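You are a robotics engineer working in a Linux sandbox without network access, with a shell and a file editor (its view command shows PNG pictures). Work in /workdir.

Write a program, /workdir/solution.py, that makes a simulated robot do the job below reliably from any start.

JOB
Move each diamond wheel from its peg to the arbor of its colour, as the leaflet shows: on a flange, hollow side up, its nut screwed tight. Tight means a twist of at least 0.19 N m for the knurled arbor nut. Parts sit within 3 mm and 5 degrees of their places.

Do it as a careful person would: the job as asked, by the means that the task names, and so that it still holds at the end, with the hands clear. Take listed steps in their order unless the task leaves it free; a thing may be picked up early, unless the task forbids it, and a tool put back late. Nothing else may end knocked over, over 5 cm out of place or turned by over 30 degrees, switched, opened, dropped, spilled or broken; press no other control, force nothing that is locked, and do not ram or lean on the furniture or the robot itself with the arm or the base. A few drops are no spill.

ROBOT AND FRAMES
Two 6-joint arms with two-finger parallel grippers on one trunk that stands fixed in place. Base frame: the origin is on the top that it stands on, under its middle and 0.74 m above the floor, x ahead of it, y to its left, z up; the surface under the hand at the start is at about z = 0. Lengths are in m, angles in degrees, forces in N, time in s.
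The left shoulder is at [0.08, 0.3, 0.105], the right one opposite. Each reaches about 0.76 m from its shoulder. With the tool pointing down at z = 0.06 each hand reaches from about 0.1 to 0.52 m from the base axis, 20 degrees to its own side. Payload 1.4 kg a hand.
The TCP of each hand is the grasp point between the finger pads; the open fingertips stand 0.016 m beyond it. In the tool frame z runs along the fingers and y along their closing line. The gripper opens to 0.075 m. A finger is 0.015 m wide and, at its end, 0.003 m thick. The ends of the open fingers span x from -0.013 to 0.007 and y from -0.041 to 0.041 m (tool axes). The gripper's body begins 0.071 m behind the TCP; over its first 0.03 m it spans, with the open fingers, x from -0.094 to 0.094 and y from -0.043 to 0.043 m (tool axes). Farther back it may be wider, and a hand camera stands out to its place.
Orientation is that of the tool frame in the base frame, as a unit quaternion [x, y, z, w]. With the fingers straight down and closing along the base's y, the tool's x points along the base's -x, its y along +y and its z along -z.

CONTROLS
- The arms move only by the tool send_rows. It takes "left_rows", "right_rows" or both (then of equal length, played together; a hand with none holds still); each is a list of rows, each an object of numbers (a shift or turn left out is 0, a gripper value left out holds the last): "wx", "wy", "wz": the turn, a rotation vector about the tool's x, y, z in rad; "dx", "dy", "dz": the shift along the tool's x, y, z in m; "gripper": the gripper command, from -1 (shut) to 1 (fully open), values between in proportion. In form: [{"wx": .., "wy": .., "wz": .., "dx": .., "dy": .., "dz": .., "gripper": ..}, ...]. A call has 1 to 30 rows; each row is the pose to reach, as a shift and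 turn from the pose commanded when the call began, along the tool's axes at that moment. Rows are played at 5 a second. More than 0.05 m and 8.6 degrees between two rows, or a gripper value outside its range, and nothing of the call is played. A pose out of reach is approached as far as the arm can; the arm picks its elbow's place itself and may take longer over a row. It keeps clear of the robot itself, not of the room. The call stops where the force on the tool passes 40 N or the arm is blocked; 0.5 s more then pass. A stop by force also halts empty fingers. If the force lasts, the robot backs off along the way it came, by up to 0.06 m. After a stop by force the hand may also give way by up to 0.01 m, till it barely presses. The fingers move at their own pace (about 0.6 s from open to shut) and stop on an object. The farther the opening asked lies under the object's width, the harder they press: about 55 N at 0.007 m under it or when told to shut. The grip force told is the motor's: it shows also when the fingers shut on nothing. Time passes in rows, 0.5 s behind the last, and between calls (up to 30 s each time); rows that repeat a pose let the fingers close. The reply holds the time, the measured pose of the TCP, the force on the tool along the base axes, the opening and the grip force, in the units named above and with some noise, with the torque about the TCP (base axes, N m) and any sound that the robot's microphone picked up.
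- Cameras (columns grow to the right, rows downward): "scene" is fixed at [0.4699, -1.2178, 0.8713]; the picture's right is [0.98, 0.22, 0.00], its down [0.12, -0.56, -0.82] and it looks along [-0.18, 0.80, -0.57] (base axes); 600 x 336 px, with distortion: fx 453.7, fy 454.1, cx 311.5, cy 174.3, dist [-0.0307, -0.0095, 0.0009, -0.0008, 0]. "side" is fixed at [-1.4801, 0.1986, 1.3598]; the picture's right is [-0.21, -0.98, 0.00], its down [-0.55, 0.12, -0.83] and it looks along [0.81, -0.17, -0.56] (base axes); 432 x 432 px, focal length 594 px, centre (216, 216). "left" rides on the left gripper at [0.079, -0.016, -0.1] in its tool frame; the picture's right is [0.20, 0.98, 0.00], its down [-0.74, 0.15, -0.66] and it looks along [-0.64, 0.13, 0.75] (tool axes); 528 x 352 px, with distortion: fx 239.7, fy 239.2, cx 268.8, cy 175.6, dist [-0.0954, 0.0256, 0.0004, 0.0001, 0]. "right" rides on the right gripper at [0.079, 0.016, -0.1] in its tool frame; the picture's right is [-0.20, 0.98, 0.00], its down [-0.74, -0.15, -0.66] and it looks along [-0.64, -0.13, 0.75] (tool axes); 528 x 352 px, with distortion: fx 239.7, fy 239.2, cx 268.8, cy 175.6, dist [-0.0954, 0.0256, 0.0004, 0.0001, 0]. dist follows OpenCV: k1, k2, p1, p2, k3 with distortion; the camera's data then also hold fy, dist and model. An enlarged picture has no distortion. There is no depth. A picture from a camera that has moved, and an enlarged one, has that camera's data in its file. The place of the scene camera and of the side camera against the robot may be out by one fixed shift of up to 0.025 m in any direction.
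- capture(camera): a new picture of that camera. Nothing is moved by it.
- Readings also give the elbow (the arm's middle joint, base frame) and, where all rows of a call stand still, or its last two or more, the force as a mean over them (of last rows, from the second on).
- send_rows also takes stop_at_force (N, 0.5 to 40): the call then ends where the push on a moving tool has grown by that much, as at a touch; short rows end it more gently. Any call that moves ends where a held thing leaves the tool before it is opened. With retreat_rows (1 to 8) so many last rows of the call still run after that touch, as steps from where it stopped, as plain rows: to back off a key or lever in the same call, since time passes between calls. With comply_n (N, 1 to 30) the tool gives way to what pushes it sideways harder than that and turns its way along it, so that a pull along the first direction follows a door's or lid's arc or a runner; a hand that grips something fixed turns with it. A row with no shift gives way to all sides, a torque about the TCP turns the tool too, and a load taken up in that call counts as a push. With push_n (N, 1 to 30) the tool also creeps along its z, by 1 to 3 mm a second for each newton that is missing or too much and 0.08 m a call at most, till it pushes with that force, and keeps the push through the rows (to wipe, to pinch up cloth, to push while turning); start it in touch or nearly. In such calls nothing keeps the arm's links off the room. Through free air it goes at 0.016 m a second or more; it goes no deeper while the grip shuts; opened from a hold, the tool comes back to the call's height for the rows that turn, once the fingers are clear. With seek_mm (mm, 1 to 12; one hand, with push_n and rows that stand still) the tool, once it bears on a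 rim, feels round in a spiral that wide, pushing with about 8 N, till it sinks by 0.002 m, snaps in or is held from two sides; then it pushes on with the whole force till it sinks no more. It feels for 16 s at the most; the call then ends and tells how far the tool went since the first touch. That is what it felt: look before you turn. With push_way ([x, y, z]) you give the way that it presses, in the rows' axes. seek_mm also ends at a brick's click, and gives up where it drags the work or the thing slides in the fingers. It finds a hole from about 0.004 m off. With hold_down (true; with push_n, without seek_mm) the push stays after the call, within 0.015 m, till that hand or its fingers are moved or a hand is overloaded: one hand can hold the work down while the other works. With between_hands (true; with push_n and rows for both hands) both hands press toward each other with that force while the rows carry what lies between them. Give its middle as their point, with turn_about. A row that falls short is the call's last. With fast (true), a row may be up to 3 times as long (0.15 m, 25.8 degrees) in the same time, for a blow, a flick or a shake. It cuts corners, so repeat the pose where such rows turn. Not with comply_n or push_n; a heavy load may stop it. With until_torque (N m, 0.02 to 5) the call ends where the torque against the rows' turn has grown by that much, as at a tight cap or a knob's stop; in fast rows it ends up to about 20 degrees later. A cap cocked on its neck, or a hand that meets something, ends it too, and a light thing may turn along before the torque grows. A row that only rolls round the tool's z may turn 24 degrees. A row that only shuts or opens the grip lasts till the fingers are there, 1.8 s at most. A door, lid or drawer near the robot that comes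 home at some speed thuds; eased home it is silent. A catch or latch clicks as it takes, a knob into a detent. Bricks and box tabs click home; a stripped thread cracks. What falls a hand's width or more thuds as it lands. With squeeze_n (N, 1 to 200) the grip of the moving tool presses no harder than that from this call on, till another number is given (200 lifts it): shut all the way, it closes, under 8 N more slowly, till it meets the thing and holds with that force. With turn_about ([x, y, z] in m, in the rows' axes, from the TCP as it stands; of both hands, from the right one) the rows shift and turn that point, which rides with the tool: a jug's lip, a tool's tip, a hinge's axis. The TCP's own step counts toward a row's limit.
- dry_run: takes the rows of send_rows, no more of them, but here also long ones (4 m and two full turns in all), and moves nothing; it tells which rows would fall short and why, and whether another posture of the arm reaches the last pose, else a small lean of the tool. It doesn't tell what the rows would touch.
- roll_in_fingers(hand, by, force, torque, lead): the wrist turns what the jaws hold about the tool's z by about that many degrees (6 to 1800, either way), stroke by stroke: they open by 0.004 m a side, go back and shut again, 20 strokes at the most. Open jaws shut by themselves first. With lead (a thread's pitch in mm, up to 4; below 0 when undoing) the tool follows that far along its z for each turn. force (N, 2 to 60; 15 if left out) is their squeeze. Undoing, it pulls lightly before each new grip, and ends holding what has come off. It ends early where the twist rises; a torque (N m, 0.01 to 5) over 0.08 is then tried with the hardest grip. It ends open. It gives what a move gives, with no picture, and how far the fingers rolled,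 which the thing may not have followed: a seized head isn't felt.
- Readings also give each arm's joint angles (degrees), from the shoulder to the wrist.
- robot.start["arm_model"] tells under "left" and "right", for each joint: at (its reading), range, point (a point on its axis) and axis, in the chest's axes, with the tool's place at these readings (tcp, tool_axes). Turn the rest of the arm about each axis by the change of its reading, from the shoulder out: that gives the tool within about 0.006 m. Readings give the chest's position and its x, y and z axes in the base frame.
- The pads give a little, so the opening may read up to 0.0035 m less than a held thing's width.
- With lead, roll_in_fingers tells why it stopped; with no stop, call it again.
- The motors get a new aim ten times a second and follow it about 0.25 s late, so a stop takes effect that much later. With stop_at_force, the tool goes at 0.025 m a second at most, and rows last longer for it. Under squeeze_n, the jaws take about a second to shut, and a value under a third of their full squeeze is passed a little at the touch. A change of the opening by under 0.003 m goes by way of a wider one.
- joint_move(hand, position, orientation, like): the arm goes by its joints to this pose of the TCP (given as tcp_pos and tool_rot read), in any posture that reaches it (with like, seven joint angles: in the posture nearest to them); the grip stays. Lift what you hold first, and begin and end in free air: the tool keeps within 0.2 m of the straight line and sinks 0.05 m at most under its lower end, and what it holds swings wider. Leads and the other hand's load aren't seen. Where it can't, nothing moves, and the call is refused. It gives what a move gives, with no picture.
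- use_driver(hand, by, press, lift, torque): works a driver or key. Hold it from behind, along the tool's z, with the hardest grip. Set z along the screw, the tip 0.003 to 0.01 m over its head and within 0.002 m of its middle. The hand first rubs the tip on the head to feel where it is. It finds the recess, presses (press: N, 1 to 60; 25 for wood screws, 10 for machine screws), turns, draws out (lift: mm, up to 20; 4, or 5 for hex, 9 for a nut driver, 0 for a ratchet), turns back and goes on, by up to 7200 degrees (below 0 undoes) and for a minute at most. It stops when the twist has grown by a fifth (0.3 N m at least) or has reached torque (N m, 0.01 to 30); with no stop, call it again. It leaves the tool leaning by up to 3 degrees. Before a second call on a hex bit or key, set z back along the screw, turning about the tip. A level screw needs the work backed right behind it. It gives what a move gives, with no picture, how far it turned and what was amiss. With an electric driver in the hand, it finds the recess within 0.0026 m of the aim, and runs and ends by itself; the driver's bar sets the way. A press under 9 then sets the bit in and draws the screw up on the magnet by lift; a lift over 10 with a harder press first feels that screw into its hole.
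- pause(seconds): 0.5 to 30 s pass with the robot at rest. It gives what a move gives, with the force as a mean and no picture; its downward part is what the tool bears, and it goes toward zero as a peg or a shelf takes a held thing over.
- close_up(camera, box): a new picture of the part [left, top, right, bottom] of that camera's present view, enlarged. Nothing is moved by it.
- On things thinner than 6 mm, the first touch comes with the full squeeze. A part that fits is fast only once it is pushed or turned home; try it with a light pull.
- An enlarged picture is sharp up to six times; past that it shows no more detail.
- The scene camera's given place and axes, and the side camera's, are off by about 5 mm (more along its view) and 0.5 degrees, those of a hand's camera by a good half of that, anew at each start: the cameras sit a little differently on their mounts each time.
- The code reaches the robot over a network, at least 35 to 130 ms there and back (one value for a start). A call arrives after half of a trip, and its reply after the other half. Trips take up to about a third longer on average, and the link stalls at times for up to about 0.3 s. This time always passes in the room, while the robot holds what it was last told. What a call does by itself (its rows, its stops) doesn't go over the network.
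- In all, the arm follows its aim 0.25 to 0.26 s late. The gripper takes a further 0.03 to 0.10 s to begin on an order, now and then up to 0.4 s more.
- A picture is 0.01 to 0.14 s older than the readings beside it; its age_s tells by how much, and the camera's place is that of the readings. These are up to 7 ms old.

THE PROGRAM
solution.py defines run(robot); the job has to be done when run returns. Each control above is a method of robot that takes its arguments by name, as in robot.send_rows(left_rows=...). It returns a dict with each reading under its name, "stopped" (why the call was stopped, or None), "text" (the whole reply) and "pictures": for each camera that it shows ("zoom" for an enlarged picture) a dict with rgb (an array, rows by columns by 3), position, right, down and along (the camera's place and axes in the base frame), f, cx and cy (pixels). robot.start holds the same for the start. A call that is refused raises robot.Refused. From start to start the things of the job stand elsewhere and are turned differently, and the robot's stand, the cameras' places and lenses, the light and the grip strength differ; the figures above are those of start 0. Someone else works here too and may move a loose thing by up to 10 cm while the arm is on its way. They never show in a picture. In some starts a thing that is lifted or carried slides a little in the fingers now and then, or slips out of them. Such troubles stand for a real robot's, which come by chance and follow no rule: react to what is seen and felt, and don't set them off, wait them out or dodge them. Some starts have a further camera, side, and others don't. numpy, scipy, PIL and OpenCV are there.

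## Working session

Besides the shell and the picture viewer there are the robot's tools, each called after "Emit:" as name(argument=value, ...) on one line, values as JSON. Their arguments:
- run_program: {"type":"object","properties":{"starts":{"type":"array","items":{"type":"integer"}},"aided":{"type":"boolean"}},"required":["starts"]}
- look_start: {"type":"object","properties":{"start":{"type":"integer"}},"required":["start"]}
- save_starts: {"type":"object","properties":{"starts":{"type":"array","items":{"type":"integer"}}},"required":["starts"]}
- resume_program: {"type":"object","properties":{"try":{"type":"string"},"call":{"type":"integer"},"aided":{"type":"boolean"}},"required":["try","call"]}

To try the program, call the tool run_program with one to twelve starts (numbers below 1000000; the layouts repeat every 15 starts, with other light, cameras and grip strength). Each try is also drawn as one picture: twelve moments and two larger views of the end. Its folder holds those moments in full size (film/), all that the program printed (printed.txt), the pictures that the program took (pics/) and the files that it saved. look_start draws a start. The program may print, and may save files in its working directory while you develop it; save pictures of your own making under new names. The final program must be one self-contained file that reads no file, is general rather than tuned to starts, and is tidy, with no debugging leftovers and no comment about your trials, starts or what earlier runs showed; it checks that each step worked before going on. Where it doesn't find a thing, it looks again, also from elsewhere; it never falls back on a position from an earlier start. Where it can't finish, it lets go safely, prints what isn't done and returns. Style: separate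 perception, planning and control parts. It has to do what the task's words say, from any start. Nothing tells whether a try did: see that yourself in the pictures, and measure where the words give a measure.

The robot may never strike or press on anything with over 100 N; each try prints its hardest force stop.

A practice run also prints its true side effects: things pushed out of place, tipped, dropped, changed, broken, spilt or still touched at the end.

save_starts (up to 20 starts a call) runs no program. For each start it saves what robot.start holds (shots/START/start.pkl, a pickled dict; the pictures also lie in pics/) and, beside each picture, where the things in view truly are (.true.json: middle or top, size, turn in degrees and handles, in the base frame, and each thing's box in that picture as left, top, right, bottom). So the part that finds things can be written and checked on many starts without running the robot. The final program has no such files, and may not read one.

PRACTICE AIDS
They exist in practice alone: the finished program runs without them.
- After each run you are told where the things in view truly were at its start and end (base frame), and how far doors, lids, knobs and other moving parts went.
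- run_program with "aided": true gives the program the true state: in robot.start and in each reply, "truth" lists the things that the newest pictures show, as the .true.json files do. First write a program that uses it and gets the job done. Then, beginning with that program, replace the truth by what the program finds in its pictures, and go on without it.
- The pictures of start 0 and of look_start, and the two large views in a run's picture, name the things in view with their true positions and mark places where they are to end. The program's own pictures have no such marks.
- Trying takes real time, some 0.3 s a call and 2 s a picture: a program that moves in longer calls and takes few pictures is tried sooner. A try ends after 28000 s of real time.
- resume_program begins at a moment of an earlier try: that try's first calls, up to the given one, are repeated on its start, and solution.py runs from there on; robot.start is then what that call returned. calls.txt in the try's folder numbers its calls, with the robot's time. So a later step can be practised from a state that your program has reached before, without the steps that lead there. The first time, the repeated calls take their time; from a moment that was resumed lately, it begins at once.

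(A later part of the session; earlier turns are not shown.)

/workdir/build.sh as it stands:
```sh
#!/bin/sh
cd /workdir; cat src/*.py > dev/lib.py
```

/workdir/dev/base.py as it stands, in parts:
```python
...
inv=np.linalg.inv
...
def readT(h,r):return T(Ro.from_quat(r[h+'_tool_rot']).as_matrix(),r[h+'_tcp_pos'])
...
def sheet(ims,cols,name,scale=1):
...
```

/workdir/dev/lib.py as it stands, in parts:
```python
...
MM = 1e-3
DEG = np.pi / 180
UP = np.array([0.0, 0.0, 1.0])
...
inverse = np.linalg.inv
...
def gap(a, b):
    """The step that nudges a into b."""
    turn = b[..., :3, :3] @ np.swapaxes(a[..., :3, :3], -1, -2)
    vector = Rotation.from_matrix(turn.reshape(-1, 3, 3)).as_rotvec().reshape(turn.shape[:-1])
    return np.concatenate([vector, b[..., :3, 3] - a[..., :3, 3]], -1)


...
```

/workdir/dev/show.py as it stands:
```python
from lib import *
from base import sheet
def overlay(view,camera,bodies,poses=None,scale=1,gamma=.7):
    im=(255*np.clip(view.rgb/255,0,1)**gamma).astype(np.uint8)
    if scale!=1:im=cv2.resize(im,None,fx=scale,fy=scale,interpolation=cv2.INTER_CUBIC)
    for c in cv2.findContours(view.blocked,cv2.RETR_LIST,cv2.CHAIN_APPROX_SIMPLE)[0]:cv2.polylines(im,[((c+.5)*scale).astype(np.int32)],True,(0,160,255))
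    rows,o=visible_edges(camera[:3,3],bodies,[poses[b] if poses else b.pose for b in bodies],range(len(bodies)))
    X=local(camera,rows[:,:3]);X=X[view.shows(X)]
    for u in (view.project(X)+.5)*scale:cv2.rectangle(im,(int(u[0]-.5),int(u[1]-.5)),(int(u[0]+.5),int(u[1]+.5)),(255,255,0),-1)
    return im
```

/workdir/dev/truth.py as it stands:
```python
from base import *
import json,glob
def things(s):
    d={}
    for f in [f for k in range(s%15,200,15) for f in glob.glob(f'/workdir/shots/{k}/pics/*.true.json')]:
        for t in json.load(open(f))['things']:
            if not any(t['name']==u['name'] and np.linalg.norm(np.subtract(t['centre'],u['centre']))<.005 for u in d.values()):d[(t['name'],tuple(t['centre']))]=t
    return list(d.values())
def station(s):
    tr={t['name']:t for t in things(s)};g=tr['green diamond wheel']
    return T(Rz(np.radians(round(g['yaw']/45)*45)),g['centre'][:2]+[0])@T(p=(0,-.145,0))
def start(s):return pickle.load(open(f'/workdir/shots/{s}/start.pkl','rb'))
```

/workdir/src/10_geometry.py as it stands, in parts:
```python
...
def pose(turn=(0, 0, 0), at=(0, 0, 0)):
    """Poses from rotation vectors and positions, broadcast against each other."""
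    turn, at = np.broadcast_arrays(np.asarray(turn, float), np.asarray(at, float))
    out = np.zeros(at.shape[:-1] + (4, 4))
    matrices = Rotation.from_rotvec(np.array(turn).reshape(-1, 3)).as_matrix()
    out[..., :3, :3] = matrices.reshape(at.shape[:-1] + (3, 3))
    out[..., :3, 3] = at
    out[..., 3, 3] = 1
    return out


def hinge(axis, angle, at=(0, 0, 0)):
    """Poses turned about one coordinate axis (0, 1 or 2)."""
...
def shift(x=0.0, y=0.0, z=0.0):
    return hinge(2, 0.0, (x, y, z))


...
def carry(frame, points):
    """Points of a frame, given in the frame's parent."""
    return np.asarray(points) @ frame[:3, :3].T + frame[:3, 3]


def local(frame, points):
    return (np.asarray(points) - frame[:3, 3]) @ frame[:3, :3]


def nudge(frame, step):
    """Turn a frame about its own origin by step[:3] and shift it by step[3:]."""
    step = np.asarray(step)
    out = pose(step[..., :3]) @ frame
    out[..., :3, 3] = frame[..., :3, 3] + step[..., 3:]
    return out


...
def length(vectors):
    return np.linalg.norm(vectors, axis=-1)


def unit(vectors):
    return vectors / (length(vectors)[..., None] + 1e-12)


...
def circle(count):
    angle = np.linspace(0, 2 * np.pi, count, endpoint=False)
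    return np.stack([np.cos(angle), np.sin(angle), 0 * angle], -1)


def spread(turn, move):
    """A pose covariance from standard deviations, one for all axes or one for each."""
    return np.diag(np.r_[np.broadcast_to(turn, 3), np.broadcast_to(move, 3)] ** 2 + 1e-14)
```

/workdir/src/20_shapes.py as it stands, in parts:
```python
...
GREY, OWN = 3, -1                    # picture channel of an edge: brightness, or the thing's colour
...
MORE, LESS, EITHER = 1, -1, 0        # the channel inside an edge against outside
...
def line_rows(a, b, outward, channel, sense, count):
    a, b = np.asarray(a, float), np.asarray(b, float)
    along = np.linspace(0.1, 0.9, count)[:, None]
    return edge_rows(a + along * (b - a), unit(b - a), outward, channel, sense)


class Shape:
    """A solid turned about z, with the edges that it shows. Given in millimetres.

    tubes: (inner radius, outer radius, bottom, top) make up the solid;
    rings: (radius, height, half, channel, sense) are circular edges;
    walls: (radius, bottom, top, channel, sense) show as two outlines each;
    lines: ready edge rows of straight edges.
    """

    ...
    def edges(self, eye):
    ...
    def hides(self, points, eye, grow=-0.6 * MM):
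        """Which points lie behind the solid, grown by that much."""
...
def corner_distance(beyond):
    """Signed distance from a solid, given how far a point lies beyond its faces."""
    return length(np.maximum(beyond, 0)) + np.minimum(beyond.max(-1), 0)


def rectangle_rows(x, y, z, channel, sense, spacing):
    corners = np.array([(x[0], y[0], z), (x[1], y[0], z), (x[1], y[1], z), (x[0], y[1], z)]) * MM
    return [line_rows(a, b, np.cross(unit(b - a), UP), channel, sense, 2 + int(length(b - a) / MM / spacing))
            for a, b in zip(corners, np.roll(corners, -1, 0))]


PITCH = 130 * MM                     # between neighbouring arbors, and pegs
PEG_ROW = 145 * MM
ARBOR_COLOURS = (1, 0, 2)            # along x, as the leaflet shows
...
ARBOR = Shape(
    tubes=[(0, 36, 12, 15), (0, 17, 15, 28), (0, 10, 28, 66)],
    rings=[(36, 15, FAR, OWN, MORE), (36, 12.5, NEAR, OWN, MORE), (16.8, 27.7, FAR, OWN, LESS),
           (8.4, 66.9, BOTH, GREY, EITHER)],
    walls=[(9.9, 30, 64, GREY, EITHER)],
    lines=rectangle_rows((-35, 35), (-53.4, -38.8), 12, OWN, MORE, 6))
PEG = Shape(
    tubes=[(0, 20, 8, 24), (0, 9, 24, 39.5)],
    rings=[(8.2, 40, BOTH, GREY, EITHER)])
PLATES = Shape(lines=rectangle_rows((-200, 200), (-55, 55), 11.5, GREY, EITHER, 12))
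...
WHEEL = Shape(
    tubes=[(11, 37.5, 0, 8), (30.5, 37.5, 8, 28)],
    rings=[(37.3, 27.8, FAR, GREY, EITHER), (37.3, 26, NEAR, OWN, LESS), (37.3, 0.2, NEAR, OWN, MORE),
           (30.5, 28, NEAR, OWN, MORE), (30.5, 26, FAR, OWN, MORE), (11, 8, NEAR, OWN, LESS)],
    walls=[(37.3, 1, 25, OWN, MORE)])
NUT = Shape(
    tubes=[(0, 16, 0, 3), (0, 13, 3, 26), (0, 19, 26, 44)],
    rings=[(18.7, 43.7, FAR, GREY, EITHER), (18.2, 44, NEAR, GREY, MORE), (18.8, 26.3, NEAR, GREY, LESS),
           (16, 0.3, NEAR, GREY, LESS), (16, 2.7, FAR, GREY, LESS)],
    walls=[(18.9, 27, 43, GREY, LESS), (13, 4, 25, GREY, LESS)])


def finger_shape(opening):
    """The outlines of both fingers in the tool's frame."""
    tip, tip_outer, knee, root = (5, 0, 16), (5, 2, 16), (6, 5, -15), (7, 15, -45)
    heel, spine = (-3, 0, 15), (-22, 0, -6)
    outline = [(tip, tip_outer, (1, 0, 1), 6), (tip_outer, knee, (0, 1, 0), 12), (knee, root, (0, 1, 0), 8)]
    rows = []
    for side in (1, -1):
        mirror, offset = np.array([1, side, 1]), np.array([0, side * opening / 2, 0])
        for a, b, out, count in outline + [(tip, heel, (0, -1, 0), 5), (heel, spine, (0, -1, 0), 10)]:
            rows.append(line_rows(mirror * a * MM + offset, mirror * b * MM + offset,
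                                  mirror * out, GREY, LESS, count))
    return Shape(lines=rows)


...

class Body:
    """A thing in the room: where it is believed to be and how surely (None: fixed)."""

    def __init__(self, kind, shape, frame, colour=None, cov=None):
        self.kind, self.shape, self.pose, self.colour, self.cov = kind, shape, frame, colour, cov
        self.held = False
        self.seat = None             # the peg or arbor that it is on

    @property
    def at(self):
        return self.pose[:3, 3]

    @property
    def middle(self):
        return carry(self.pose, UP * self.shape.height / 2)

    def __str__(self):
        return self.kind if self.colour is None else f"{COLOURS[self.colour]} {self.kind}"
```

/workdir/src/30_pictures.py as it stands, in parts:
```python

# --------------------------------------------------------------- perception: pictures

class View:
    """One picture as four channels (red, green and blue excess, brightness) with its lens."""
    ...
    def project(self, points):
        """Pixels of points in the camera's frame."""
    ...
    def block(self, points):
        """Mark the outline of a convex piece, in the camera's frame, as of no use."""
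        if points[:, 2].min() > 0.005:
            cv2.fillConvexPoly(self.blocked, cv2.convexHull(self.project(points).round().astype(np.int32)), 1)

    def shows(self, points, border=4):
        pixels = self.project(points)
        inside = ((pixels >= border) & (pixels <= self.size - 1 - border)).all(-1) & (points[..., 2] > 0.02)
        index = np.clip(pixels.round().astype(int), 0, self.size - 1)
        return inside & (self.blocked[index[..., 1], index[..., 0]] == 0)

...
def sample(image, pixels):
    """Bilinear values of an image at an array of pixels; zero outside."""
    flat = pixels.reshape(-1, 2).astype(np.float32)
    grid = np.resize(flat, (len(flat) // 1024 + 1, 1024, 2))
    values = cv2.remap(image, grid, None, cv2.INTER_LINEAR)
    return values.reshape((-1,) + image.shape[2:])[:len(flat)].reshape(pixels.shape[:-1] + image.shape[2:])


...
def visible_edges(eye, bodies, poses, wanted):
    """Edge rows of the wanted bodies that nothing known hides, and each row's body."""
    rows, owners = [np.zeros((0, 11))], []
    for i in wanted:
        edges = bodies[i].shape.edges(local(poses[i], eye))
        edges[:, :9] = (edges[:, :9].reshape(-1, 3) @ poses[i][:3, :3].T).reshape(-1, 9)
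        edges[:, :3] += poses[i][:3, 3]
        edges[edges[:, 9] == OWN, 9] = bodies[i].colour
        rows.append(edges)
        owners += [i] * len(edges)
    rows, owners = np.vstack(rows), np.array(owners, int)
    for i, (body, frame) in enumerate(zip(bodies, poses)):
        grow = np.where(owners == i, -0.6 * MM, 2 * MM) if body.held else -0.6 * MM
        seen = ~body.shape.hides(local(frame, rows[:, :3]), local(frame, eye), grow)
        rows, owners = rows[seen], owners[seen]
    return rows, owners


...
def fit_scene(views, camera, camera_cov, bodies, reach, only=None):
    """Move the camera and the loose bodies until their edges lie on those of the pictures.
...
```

View /workdir/v/a.png

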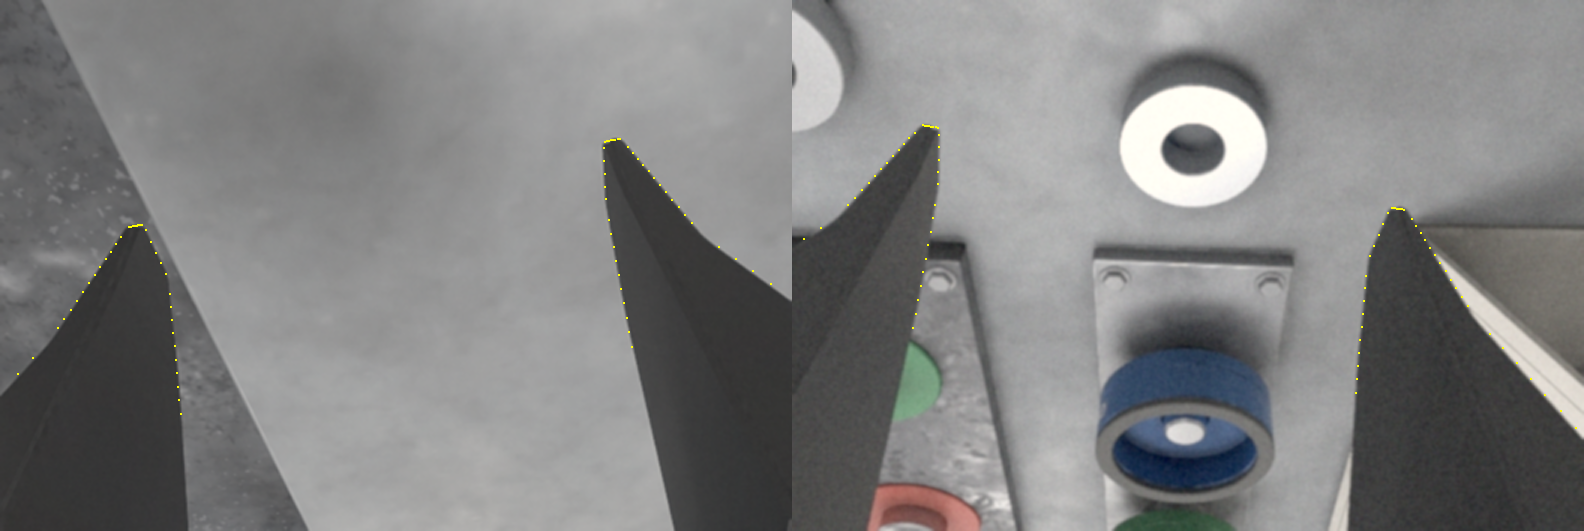

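```bash
cd /workdir; python3 - <<'E'
import re
s=open('src/20_shapes.py').read()
a=s.index('def finger_shape');b=s.index('class Body')
s=s[:a]+'''LEAFLET_SIZE = np.array([210, 96.5, 265]) * MM        # half width, half depth, height
LEAFLET_FACE = hinge(0, 62 * DEG, (0, -96.5 * MM, 2.5 * MM))
LEAFLET = Shape(lines=[turned_rows(LEAFLET_FACE, rows)
                       for rows in rectangle_rows((-210, 210), (0, 297), 0, GREY, MORE, 12)])


def finger_shape(opening):
    """The outlines of both fingertips in the tool's frame."""
    tip, tip_outer, knee = (6.2, 0, 15.3), (6.2, 2.8, 15.3), (8.5, 6.3, -14.3)
    heel, spine = (-5.2, 0, 14.8), (-21, -0.4, -6)
    outline = [(tip, tip_outer, (1, 0, 1), 10), (tip_outer, knee, (0, 1, 0), 14),
               (tip, heel, (0, -1, 0), 6), (heel, spine, (0, -1, 0), 10)]
    rows = []
    for side, (a, b, out, count) in itertools.product((1, -1), outline):
        mirror, offset = np.array([1, side, 1]), np.array([0, side * opening / 2, 0])
        rows.append(line_rows(mirror * a * MM + offset, mirror * b * MM + offset, mirror * out, GREY, LESS, count))
    return Shape(lines=rows)


def gripper_hulls(opening):
    """Convex pieces that cover what the hand camera sees of its own gripper."""
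    def slab(front, back, thickness, z):
        return list(itertools.product((front, back), (-1, thickness), [z]))
    knee = slab(9.5, -29, 7.5, -14)
    pieces = [slab(7, -6, 4, 16.5) + knee, knee + slab(10, -70, 28, -66)]
    body = np.array(list(itertools.product((-94, -14), (-64, 64), (-110, -62))))
    return [np.array(piece) * (1, side, 1) * MM + (0, side * opening / 2, 0)
            for piece in pieces for side in (1, -1)] + [body * MM]


'''+s[b:]
s=s.replace('''class Shape:''','''def turned_rows(frame, rows):
    """Edge rows of a frame, given in the frame's parent."""
    vectors = (rows[:, :9].reshape(-1, 3) @ frame[:3, :3].T).reshape(-1, 9)
    return np.c_[vectors[:, :3] + frame[:3, 3], vectors[:, 3:], rows[:, 9:]]


class Shape:''').replace('''(13, 4, 25, GREY, LESS)])


LEAF''','''(13, 4, 25, GREY, LESS)])
LEAF''')
open('src/20_shapes.py','w').write(s)
s=open('src/30_pictures.py').read()
s=s.replace('''        edges = bodies[i].shape.edges(local(poses[i], eye))
        edges[:, :9] = (edges[:, :9].reshape(-1, 3) @ poses[i][:3, :3].T).reshape(-1, 9)
        edges[:, :3] += poses[i][:3, 3]
        edges[edges[:, 9] == OWN, 9] = bodies[i].colour
''','''        edges = turned_rows(poses[i], bodies[i].shape.edges(local(poses[i], eye)))
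        edges[edges[:, 9] == OWN, 9] = bodies[i].colour
''')
open('src/30_pictures.py','w').write(s)
E
cat > src/35_search.py <<'E'

# ----------------------------------------------------------------- perception: search

Shot = namedtuple("Shot", "views camera cov")


def camera_pose(picture):
    axes = np.array([picture["right"], picture["down"], picture["along"]], float).T
    return pose(Rotation.from_matrix(axes).as_rotvec(), picture["position"])


def level_grid(low, high, z, step):
    x, y = np.meshgrid(np.arange(low[0], high[0], step), np.arange(low[1], high[1], step))
    return np.dstack([x, y, np.full(x.shape, z)])


def peaks_of(score, least, apart, most):
    """Rows and columns of the highest local maxima."""
    score = score.astype(np.float32)
    cells = np.argwhere((score > least) & (score >= cv2.dilate(score, np.ones((apart, apart), np.uint8))))
    return [tuple(cell) for cell in cells[np.argsort(-score[tuple(cells.T)])][:most]]


def find_plate(views, cameras):
    """The plate's rough pose in the robot's frame, from the pattern of six patches of paint."""
    step, low = 5 * MM, np.array([-0.5, -0.95])
    sites = np.array([(i * PITCH, y, 0) for y in (0, PEG_ROW) for i in (-1, 0, 1)])
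    turned = sites @ np.swapaxes(hinge(2, np.arange(0, 360, 1.5) * DEG)[:, :3, :3], 1, 2)
    maps, guesses = [], []
    for view, camera in zip(views, cameras):
        levels = []
        for z in (15 * MM, 38 * MM):
            grid = level_grid(low, (1.0, 0.95), z, step)
            seen = local(camera, grid)
            paint = sample(view.painted(), view.project(seen)) * view.shows(seen)[..., None]
            levels.append(cv2.GaussianBlur(paint.astype(np.float32), (0, 0), 4.5))
        maps.append(levels)
        for cell in peaks_of(levels[0].max(2), 0.12, 15, 12):
            guesses.extend(grid[cell] + turned - turned[:, k:k + 1] for k in range(6))
    if not guesses:
        return None
    guesses = np.vstack(guesses)[..., :2]
    origin, back = guesses[:, 1], unit(guesses[:, 4] - guesses[:, 1])
    score = np.zeros(len(guesses))
    for discs, wheels in maps:
        on_discs = sample(discs, (guesses[:, :3] - low) / step)[:, range(3), ARBOR_COLOURS]
        on_pegs = np.sqrt(sample(wheels, (guesses[:, 3:] - low) / step))
        orders = [on_pegs[:, range(3), order].sum(1) for order in itertools.permutations(range(3))]
        score += np.sqrt(on_discs).sum(1) + np.max(orders, 0)
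    score *= ((origin * back).sum(1) > -PEG_ROW / 2) & (length(origin) < 0.8)
    best = np.argmax(score)
    return hinge(2, np.arctan2(-back[best, 0], back[best, 1]), (*origin[best], 0)) if score[best] > 1.2 else None


def paint_samples(body):
    """Points where a body's paint shows (+1) and where it does not (-1)."""
    if body.kind == "arbor":
        rings = [(22, 15, 1), (31, 15, 1), (42, 12, -1), (5, 67, -0.5)]
    else:
        rings = [(20, 8, 1), (30, 18, 1), (38, 5, 1), (38, 21, 1), (34, 28, -1), (44, 28, -0.5)]
    points = np.vstack([(circle(16) * radius + UP * z) * MM for radius, z, _ in rings])
    return carry(body.pose, points), np.repeat([sign for *_, sign in rings], 16)


def align_by_paint(view, camera, cov, bodies):
    """The likely camera pose under which the painted things cover their paint best."""
    painted = [body for body in bodies if body.colour is not None and not body.held]
    points, signs = (np.concatenate(a) for a in zip(*map(paint_samples, painted)))
    colours = np.concatenate([np.full(len(paint_samples(body)[1]), body.colour) for body in painted])
    for body in bodies:
        seen = ~body.shape.hides(local(body.pose, points), local(body.pose, camera[:3, 3]))
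        points, signs, colours = points[seen], signs[seen], colours[seen]
    paint, root = view.painted(), np.linalg.cholesky(cov)
    random, mean, scatter = np.random.default_rng(0), np.zeros(6), np.eye(6) * 1.5
    for blur in np.geomspace(5, 0.7, 12):
        tries = random.multivariate_normal(mean, scatter, 400)
        cameras = nudge(camera, tries @ root.T)
        pixels = view.project((points - cameras[:, None, :3, 3]) @ cameras[:, :3, :3])
        values = sample(cv2.GaussianBlur(paint, (0, 0), blur), pixels)[:, np.arange(len(points)), colours]
        best = tries[np.argsort(0.3 * (tries ** 2).sum(1) - values @ signs)[:40]]
        mean, scatter = best.mean(0), 1.4 * np.cov(best.T)
    return nudge(camera, root @ mean)


def wheel_order(shots):
    """The colours of the wheels along the row of pegs."""
    votes = np.zeros((3, 3))
    for shot, i in itertools.product(shots, range(3)):
        seen = local(shot.camera, circle(24) * 0.025 + ((i - 1) * PITCH, PEG_ROW, 0.038))
        view = shot.views[0]
        votes[i] += view.shows(seen) @ sample(view.painted(), view.project(seen))
    return max(itertools.permutations(range(3)), key=lambda order: votes[range(3), order].sum())


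def find_leaflet(shots):
    """The leaflet's pose behind the pegs, from the bright margin round its page."""
    places = np.array(list(itertools.product(np.arange(-130, 131, 4) * MM, np.arange(275, 385, 4) * MM,
                                             np.arange(-8, 8.1, 1) * DEG)))
    frames = hinge(2, places[:, 2], places * (1, 1, 0))
    rows, score = LEAFLET.edges(None)[::2], np.zeros(len(frames))
    for shot in shots:
        view, relative = shot.views[0], inverse(shot.camera) @ frames
        grey = np.log(view.channels[..., GREY] + 5)
        sides = [(rows[:, :3] + s * rows[:, 6:9]) @ np.swapaxes(relative[:, :3, :3], 1, 2) + relative[:, None, :3, 3]
                 for s in (-4 * MM, 4 * MM)]
        inner, outer = (sample(grey, view.project(side)) for side in sides)
        score += (np.clip(inner - outer, -0.1, 0.25) * view.shows(sides[1], 8) * (inner > np.median(grey))).sum(1)
    return frames[np.argmax(score)] if score.max() > 3 else None


def ring_response(grey, radius):
    """How well the edges round each cell line up with a circle of that radius in cells."""
    slope = cv2.Sobel(grey, cv2.CV_32F, 1, 0) + 1j * cv2.Sobel(grey, cv2.CV_32F, 0, 1)
    field = slope ** 2 / (abs(slope) ** 2 + 14.0 ** 2)
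    y, x = np.mgrid[-int(radius) - 3:int(radius) + 4, -int(radius) - 3:int(radius) + 4]
    ring = np.exp(-(np.hypot(x, y) - radius) ** 2)
    kernel = ring * np.exp(2j * np.arctan2(y, x)) / ring.sum()
    return sum(cv2.filter2D(part(field).astype(np.float32), -1, part(kernel)) for part in (np.real, np.imag))


def round_spots(shot, shape, low, high, floor=0.0):
    """Places in a region where the top of an upright part of that shape may be showing."""
    step = 1.5 * MM
    grid = level_grid(low, high, floor + shape.height, step)
    seen = local(shot.camera, grid)
    grey, shown = np.zeros(grid.shape[:2], np.float32), np.zeros(grid.shape[:2], bool)
    for view in shot.views:
        inside = view.shows(seen)
        values = sample(view.channels[..., GREY].copy(), view.project(seen))
        grey, shown = np.where(inside | ~shown, values, grey), shown | inside
    score = ring_response(grey, (shape.radius - 0.3 * MM) / step)
    if shape is NUT:
        wide = cv2.blur(grey * shown, (61, 61)) / (cv2.blur(shown.astype(np.float32), (61, 61)) + 1e-3)
        score += 0.3 * np.clip(1 - cv2.blur(grey, (17, 17)) / (wide + 1), 0, 0.6)
    else:
        score = 0.55 * score + 0.45 * ring_response(grey, shape.tubes[-1, 0] / step)
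    return [grid[cell] - UP * shape.height for cell in peaks_of(score * shown, 0.25, 11, 40)]


def shade(shot, body):
    """A body's brightness against the ground round it, and its share of paint."""
    view, eye = shot.views[0], local(body.pose, shot.camera[:3, 3])
    skin = np.vstack([circle(24) * outer + UP * (bottom + top) / 2 for _, outer, bottom, top in body.shape.tubes])
    skin = skin[unit(skin * (1, 1, 0)) @ unit(eye * (1, 1, 0)) > 0.5]
    if body.shape is not NUT:
        skin = circle(24) * body.shape.tubes[-1, :2].mean() + UP * body.shape.height
    ground = circle(36) * (body.shape.radius + 14 * MM)
    ground = ground[~body.shape.hides(ground, eye, 4 * MM)]
    pixels = [view.project(local(shot.camera, carry(body.pose, points))) for points in (skin, ground)]
    inner, outer = (sample(view.channels, p)[:, GREY] for p in pixels)
    return np.median(inner) / (np.percentile(outer, 70) + 1), sample(view.painted(), pixels[0]).max(1).mean()

E
cat > src/50_room.py <<'E'

# ------------------------------------------------------------------ planning: the room

BENCH_LOW, BENCH_HIGH = np.array([-0.55, -0.34]), np.array([0.5, 0.44])
WALL_Y = 0.47
# (middle, half size): arbor plate, feed rack, and the neighbouring workplace with its leaflet
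BLOCKS = np.array([[(0, 0, 0), (0.2, 0.055, 0.013)], [(0, PEG_ROW, 0), (0.2, 0.04, 0.009)],
                   [(0.9, 0.1, 0), (0.4, 0.17, 0.095)], [(0.9, 0.36, 0), (0.39, 0.14, 0.28)]])
POLE = [((-0.035, 0, 0), (-0.035, 0, 0.06), 0.052), ((-0.035, 0, 0.06), (-0.17, 0, 0.62), 0.03)]


def rod_distance(points, a, b, radius):
    along = np.clip((points - a) @ (b - a) / ((b - a) @ (b - a)), 0, 1)
    return length(points - a - along[..., None] * (b - a)) - radius


class Room:
    """What is known of the fixtures, the parts and all else that is in the way."""

    def __init__(self, stand):
        self.stand = stand           # the pose of the robot's base frame
        self.arbors = [Body("arbor", ARBOR, shift((i - 1) * PITCH), c) for i, c in enumerate(ARBOR_COLOURS)]
        self.pegs = [Body("peg", PEG, shift(i * PITCH, PEG_ROW)) for i in (-1, 0, 1)]
        self.fixtures = self.arbors + self.pegs + [Body("plate", PLATES, shift())]
        self.parts, self.clutter, self.leaflets = [], [], []

    def bodies(self):
        return self.fixtures + self.parts

    def all_of(self, kind):
        return [part for part in self.parts if part.kind == kind]

    def distance(self, points, ignore=(), bench=True):
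        """How far points are from the nearest thing that stands in the room."""
        best = WALL_Y - points[..., 1]
        if bench:
            best = np.minimum(best, points[..., 2])
        for middle, half in BLOCKS:
            best = np.minimum(best, corner_distance(abs(points - middle) - half))
        for frame in self.leaflets:
            inside = local(frame, points)
            beyond = np.concatenate([abs(inside) - LEAFLET_SIZE, local(LEAFLET_FACE, inside)[..., 2:]], -1)
            best = np.minimum(best, beyond.max(-1) - 3 * MM)
        inside = local(self.stand, points)
        for a, b, radius in POLE:
            best = np.minimum(best, rod_distance(inside, np.array(a), np.array(b), radius))
        foot = np.stack([inside[..., 0] - 0.06, abs(inside[..., 1]) - 0.3, inside[..., 2]], -1)
        best = np.minimum(best, corner_distance(abs(foot) - (0.04, 0.102, 0.012)))
        best = np.minimum(best, rod_distance(foot, 0 * UP, 0.1 * UP, 0.055))
        low = points[..., 2] < 0.16
        near, points = best[low], points[low]
        for body in self.arbors + self.pegs + self.parts + self.clutter:
            if not body.held and body not in ignore:
                near = np.minimum(near, body.shape.distance(local(body.pose, points)))
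        best[low] = near
        return best

    def in_sight(self, points, eye, ignore=()):
        """Which points no known thing hides from the eye."""
        steps = np.geomspace(0.01, 0.45, 14)[:, None, None]
        rays = points + np.minimum(steps, length(eye - points)[:, None]) * unit(eye - points)
        return (self.distance(rays, ignore, bench=False) > 0).all(0)

E
./build.sh
cat > t.py <<'E'
import sys;sys.path.insert(0,'dev')
from truth import *
from show import *
import time
ims=[];out={}
for s in range(35):
    st=start(s);t0=time.time();names=['scene','side','left','right'];V={c:View(st['pictures'][c]) for c in names};C={c:camera_pose(st['pictures'][c]) for c in names}
    for h in('left','right'):
        for hl in gripper_hulls(.075):V[h].block(local(inv(readT(h,st))@C[h],hl))
    use=['scene','left','right'];S=find_plate([V[c] for c in use],[C[c] for c in use]);g=gap(station(s),S)
    room=Room(inverse(S));cov={c:spread(1*DEG,18*MM) if c in('scene','side') else spread(3*DEG,20*MM) for c in names}
    shots={c:Shot([V[c]],inverse(S)@C[c],cov[c]) for c in names};order=wheel_order(shots.values())
    room.parts=[Body('wheel',WHEEL,shift((i-1)*PITCH,PEG_ROW,.024),c,spread(0,(.7*MM,.7*MM,0))) for i,c in enumerate(order)];txt='';good={}
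    for c,sh in shots.items():
        cam=align_by_paint(V[c],sh.camera,sh.cov,room.bodies());f=fit_scene(sh.views,cam,sh.cov,room.bodies(),5*MM)
        sup=[f.support[b] for b in room.bodies() if b.colour is not None and f.count[b]>25];txt+=f' {c}:{np.sort(np.array(sup)*10).astype(int)[::-1]}'.replace('0 ','0').ljust(20)
        if sum(x>.45 for x in sup)>=2:good[c]=Shot(sh.views,f.camera,f.camera_cov)
    L=find_leaflet([good[c] for c in good if c!='side']);tl=[t for t in things(s) if 'leaflet' in t['name']][0]
    gl=gap(inv(station(s))@hinge(2,tl['yaw']*DEG,tl['centre'][:2]+[0]),L) if L is not None else np.full(6,np.nan)
    print(s,(g[2:5]/[DEG,MM,MM]).round(0),order,txt,(gl[2:5]/[DEG,MM,MM]).round(0),round(time.time()-t0,1))
    room.leaflets=[L];out[s]=(room,{c:(x.camera,x.cov,x.views[0].blocked) for c,x in good.items()})
    if s in(0,7,9,8):
        im=overlay(V['scene'],good['scene'].camera,room.bodies()+[Body('l',LEAFLET,L)],None,1.5)
        for a,b,r in POLE:
            for t in np.linspace(0,1,8):
                X=local(good['scene'].camera,carry(inv(station(s)),np.array(a)*t+np.array(b)*(1-t)));cv2.circle(im,tuple(np.int32(V['scene'].project(X)*1.5)),int(1.5*r*V['scene'].focal[0]/X[2]),(255,0,0))
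        ims.append(im)
sheet(ims,2,'v/a.png');pickle.dump(out,open('dev/R.pkl','wb'))
E
python3 t.py
```

```text
0 [ -2.  -7. -19.] (2, 1, 0)  scene:[8 7 6 5 5 0] side:[7 7 6 6 5 2]  left:[]             right:[8 7 7]       [ 1. -1.  6.] 3.9
1 [-4.  3.  8.] (2, 1, 0)  scene:[7 6 6 6 5 0] side:[8 7 5 5 4 0]  left:[7]            right:[8 8 7 7]     [-2.  3. 11.] 3.7
2 [ 1. -6. 10.] (2, 1, 0)  scene:[8 8 7 7 6 5] side:[8 5 5 4 3 3]  left:[7 6]          right:[8 6 6 6]     [ 0. -0.  1.] 4.6
3 [ 1. -1.  0.] (2, 1, 0)  scene:[8 6 6 4 4 2] side:[8 7 7 7 3 2]  left:[]             right:[7 7 6]       [-1. 10. 17.] 3.7
4 [ -4. -12.   8.] (2, 1, 0)  scene:[6 6 6 5 4 3] side:[7 7 7 5 3 0]  left:[8]            right:[7 7 7]       [ 0. -2.  0.] 3.9
5 [ -4. -11.  -1.] (2, 1, 0)  scene:[7 6 6 5 4 3] side:[6 6 5 5 4 4]  left:[0]            right:[8 8 7 6]     [-1. 10. 16.] 5.3
6 [-0. -8. -8.] (2, 1, 0)  scene:[8 8 7 6 5 4] side:[7 6 6 6 4 4]  left:[7]            right:[7 7]         [ 1. -5. 17.] 3.9
7 [ -0. -13. -18.] (2, 1, 0)  scene:[9 8 8 6 6 5] side:[7 6 5 5 2 1]  left:[7]            right:[8 8 7 6]     [-1.  7. 14.] 3.9
8 [ 3. 10. -1.] (2, 1, 0)  scene:[8 7 6 6 5 2] side:[8 8 7 6 4 3]  left:[]             right:[7 7 7]       [1. 4. 1.] 4.3
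9 [ -2.  -2. -15.] (2, 1, 0)  scene:[7 7 7 7 6 2] side:[8 8 6 6 6 5]  left:[8 8 7]        right:[]            [ 0. -0.  2.] 3.8
10 [ -2.  -1. -30.] (2, 1, 0)  scene:[8 7 6 5 5 2] side:[8 7 7 6 4 1]  left:[1]            right:[8 7 7]       [ 0. -6. 23.] 3.9
11 [  4. -12.  -9.] (2, 1, 0)  scene:[7 6 6 5 4 3] side:[8 8 7 7 6 6]  left:[]             right:[8 8]         [-1. 10. 21.] 3.6
12 [ -3.  -8. -15.] (2, 1, 0)  scene:[8 7 7 6 5 1] side:[9 8 8 6 6 4]  left:[8 8 6]        right:[]            [ 3. -6. 14.] 3.4
13 [ -4. -12.  13.] (2, 1, 0)  scene:[9 8 7 7 6 5] side:[8 8 8 7 7 7]  left:[7]            right:[8 8 7 6]     [-1. 10. 16.] 3.4
14 [ 1.  9. -9.] (2, 1, 0)  scene:[8 7 6 5 5 5] side:[8 7 6 6 6 3]  left:[7]            right:[8 8]         [-1. 17. 19.] 3.5
15 [ -0. -13.  -8.] (2, 1, 0)  scene:[8 7 6 5 2 0] side:[8 8 6 5 3 2]  left:[]             right:[7 7 7]       [-1.  7. 18.] 3.6
16 [ -2. -12.  16.] (2, 1, 0)  scene:[8 7 6 6 5 4] side:[7 6 6 5 4 4]  left:[7]            right:[8 7 7 7]     [-2. 19. 23.] 3.8
17 [-0. -9. 13.] (2, 1, 0)  scene:[9 8 8 7 6 5] side:[7 7 4 3 2 1]  left:[7 5]          right:[8 8 8 6]     [ 0. -4.  1.] 4.6
18 [  1. -37.  -9.] (2, 1, 0)  scene:[7 6 6 5 5 3] side:[8 8 7 7 7 6]  left:[]             right:[7 7 7]       [-2. 14. 21.] 3.4
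19 [  1. -16. -10.] (2, 1, 0)  scene:[8 7 5 5 3 2] side:[8 7 7 5 4 1]  left:[7]            right:[7 7 7]       [-2. 10. 16.] 3.5
20 [ -2. -11.  15.] (2, 1, 0)  scene:[8 8 7 7 6 6] side:[7 7 7 6 5 4]  left:[0]            right:[9 8 7 6]     [ 1. 18. 24.] 3.5
21 [-3.  2.  7.] (2, 1, 0)  scene:[8 8 8 6 5 5] side:[8 8 8 6 6 4]  left:[1]            right:[6 6]         [ 1. -5. 17.] 3.7
22 [-6. -2. -2.] (2, 1, 0)  scene:[7 6 6 4 3 2] side:[8 8 8 8 7 6]  left:[00]           right:[8 7 7 6]     [-2.  7. 18.] 3.7
23 [  3. -40.  -6.] (2, 1, 0)  scene:[9 8 7 6 5 5] side:[8 8 6 5 4 3]  left:[]             right:[7 7 7]       [ 0. -0.  9.] 3.2
24 [ 0. -5.  0.] (2, 1, 0)  scene:[7 7 7 6 5 0] side:[8 8 7 7 4 1]  left:[8 8 6]        right:[]            [ 0. -0.  2.] 2.9
25 [ -6. -28.   7.] (2, 1, 0)  scene:[9 8 7 7 6 5] side:[7 5 5 4 4 4]  left:[0]            right:[7 7 7]       [-1. 10. 15.] 4.3
26 [  1. -11.  -9.] (2, 1, 0)  scene:[8 8 7 7 7 2] side:[8 8 6 4 4 3]  left:[]             right:[8 8]         [-2. 10. 21.] 4.3
27 [ -4. -10.  10.] (2, 1, 0)  scene:[8 8 6 6 5 2] side:[8 8 8 7 5 3]  left:[8 8 6]        right:[]            [0. 2. 2.] 4.3
28 [ -4. -12.   8.] (2, 1, 0)  scene:[8 8 8 7 6 5] side:[6 6 3 2 2 1]  left:[7]            right:[8 7 7 7]     [-2.  6. 16.] 4.4
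29 [-3. -8.  2.] (2, 1, 0)  scene:[8 8 6 6 5 4] side:[8 7 6 5 5 2]  left:[7]            right:[9 8]         [-1.  9. 15.] 4.3
30 [  4.   7. -29.] (2, 1, 0)  scene:[7 7 7 4 3 2] side:[8 7 6 6 4 2]  left:[]             right:[7 7 7]       [ 0. -5. 22.] 4.0
31 [ -3. -27.  12.] (2, 1, 0)  scene:[8 8 5 5 4 1] side:[9 8 8 6 6 5]  left:[7]            right:[8 8 8 6]     [-2.  3. 11.] 3.6
32 [ -0.  -3. -13.] (2, 1, 0)  scene:[8 8 7 7 6 5] side:[7 6 5 5 4 0]  left:[7 6]          right:[8 8 8 5]     [ 0. -4.  1.] 4.3
33 [  1. -47.  -4.] (2, 1, 0)  scene:[8 7 7 7 5 3] side:[8 8 8 7 6 6]  left:[]             right:[7 7 7]       [-1. 10. 21.] 3.5
34 [-0. -2.  6.] (2, 1, 0)  scene:[6 6 6 5 4 4] side:[8 8 7 6 5 4]  left:[8]            right:[7 7 7]       [ 0. -2.  0.] 3.6
```

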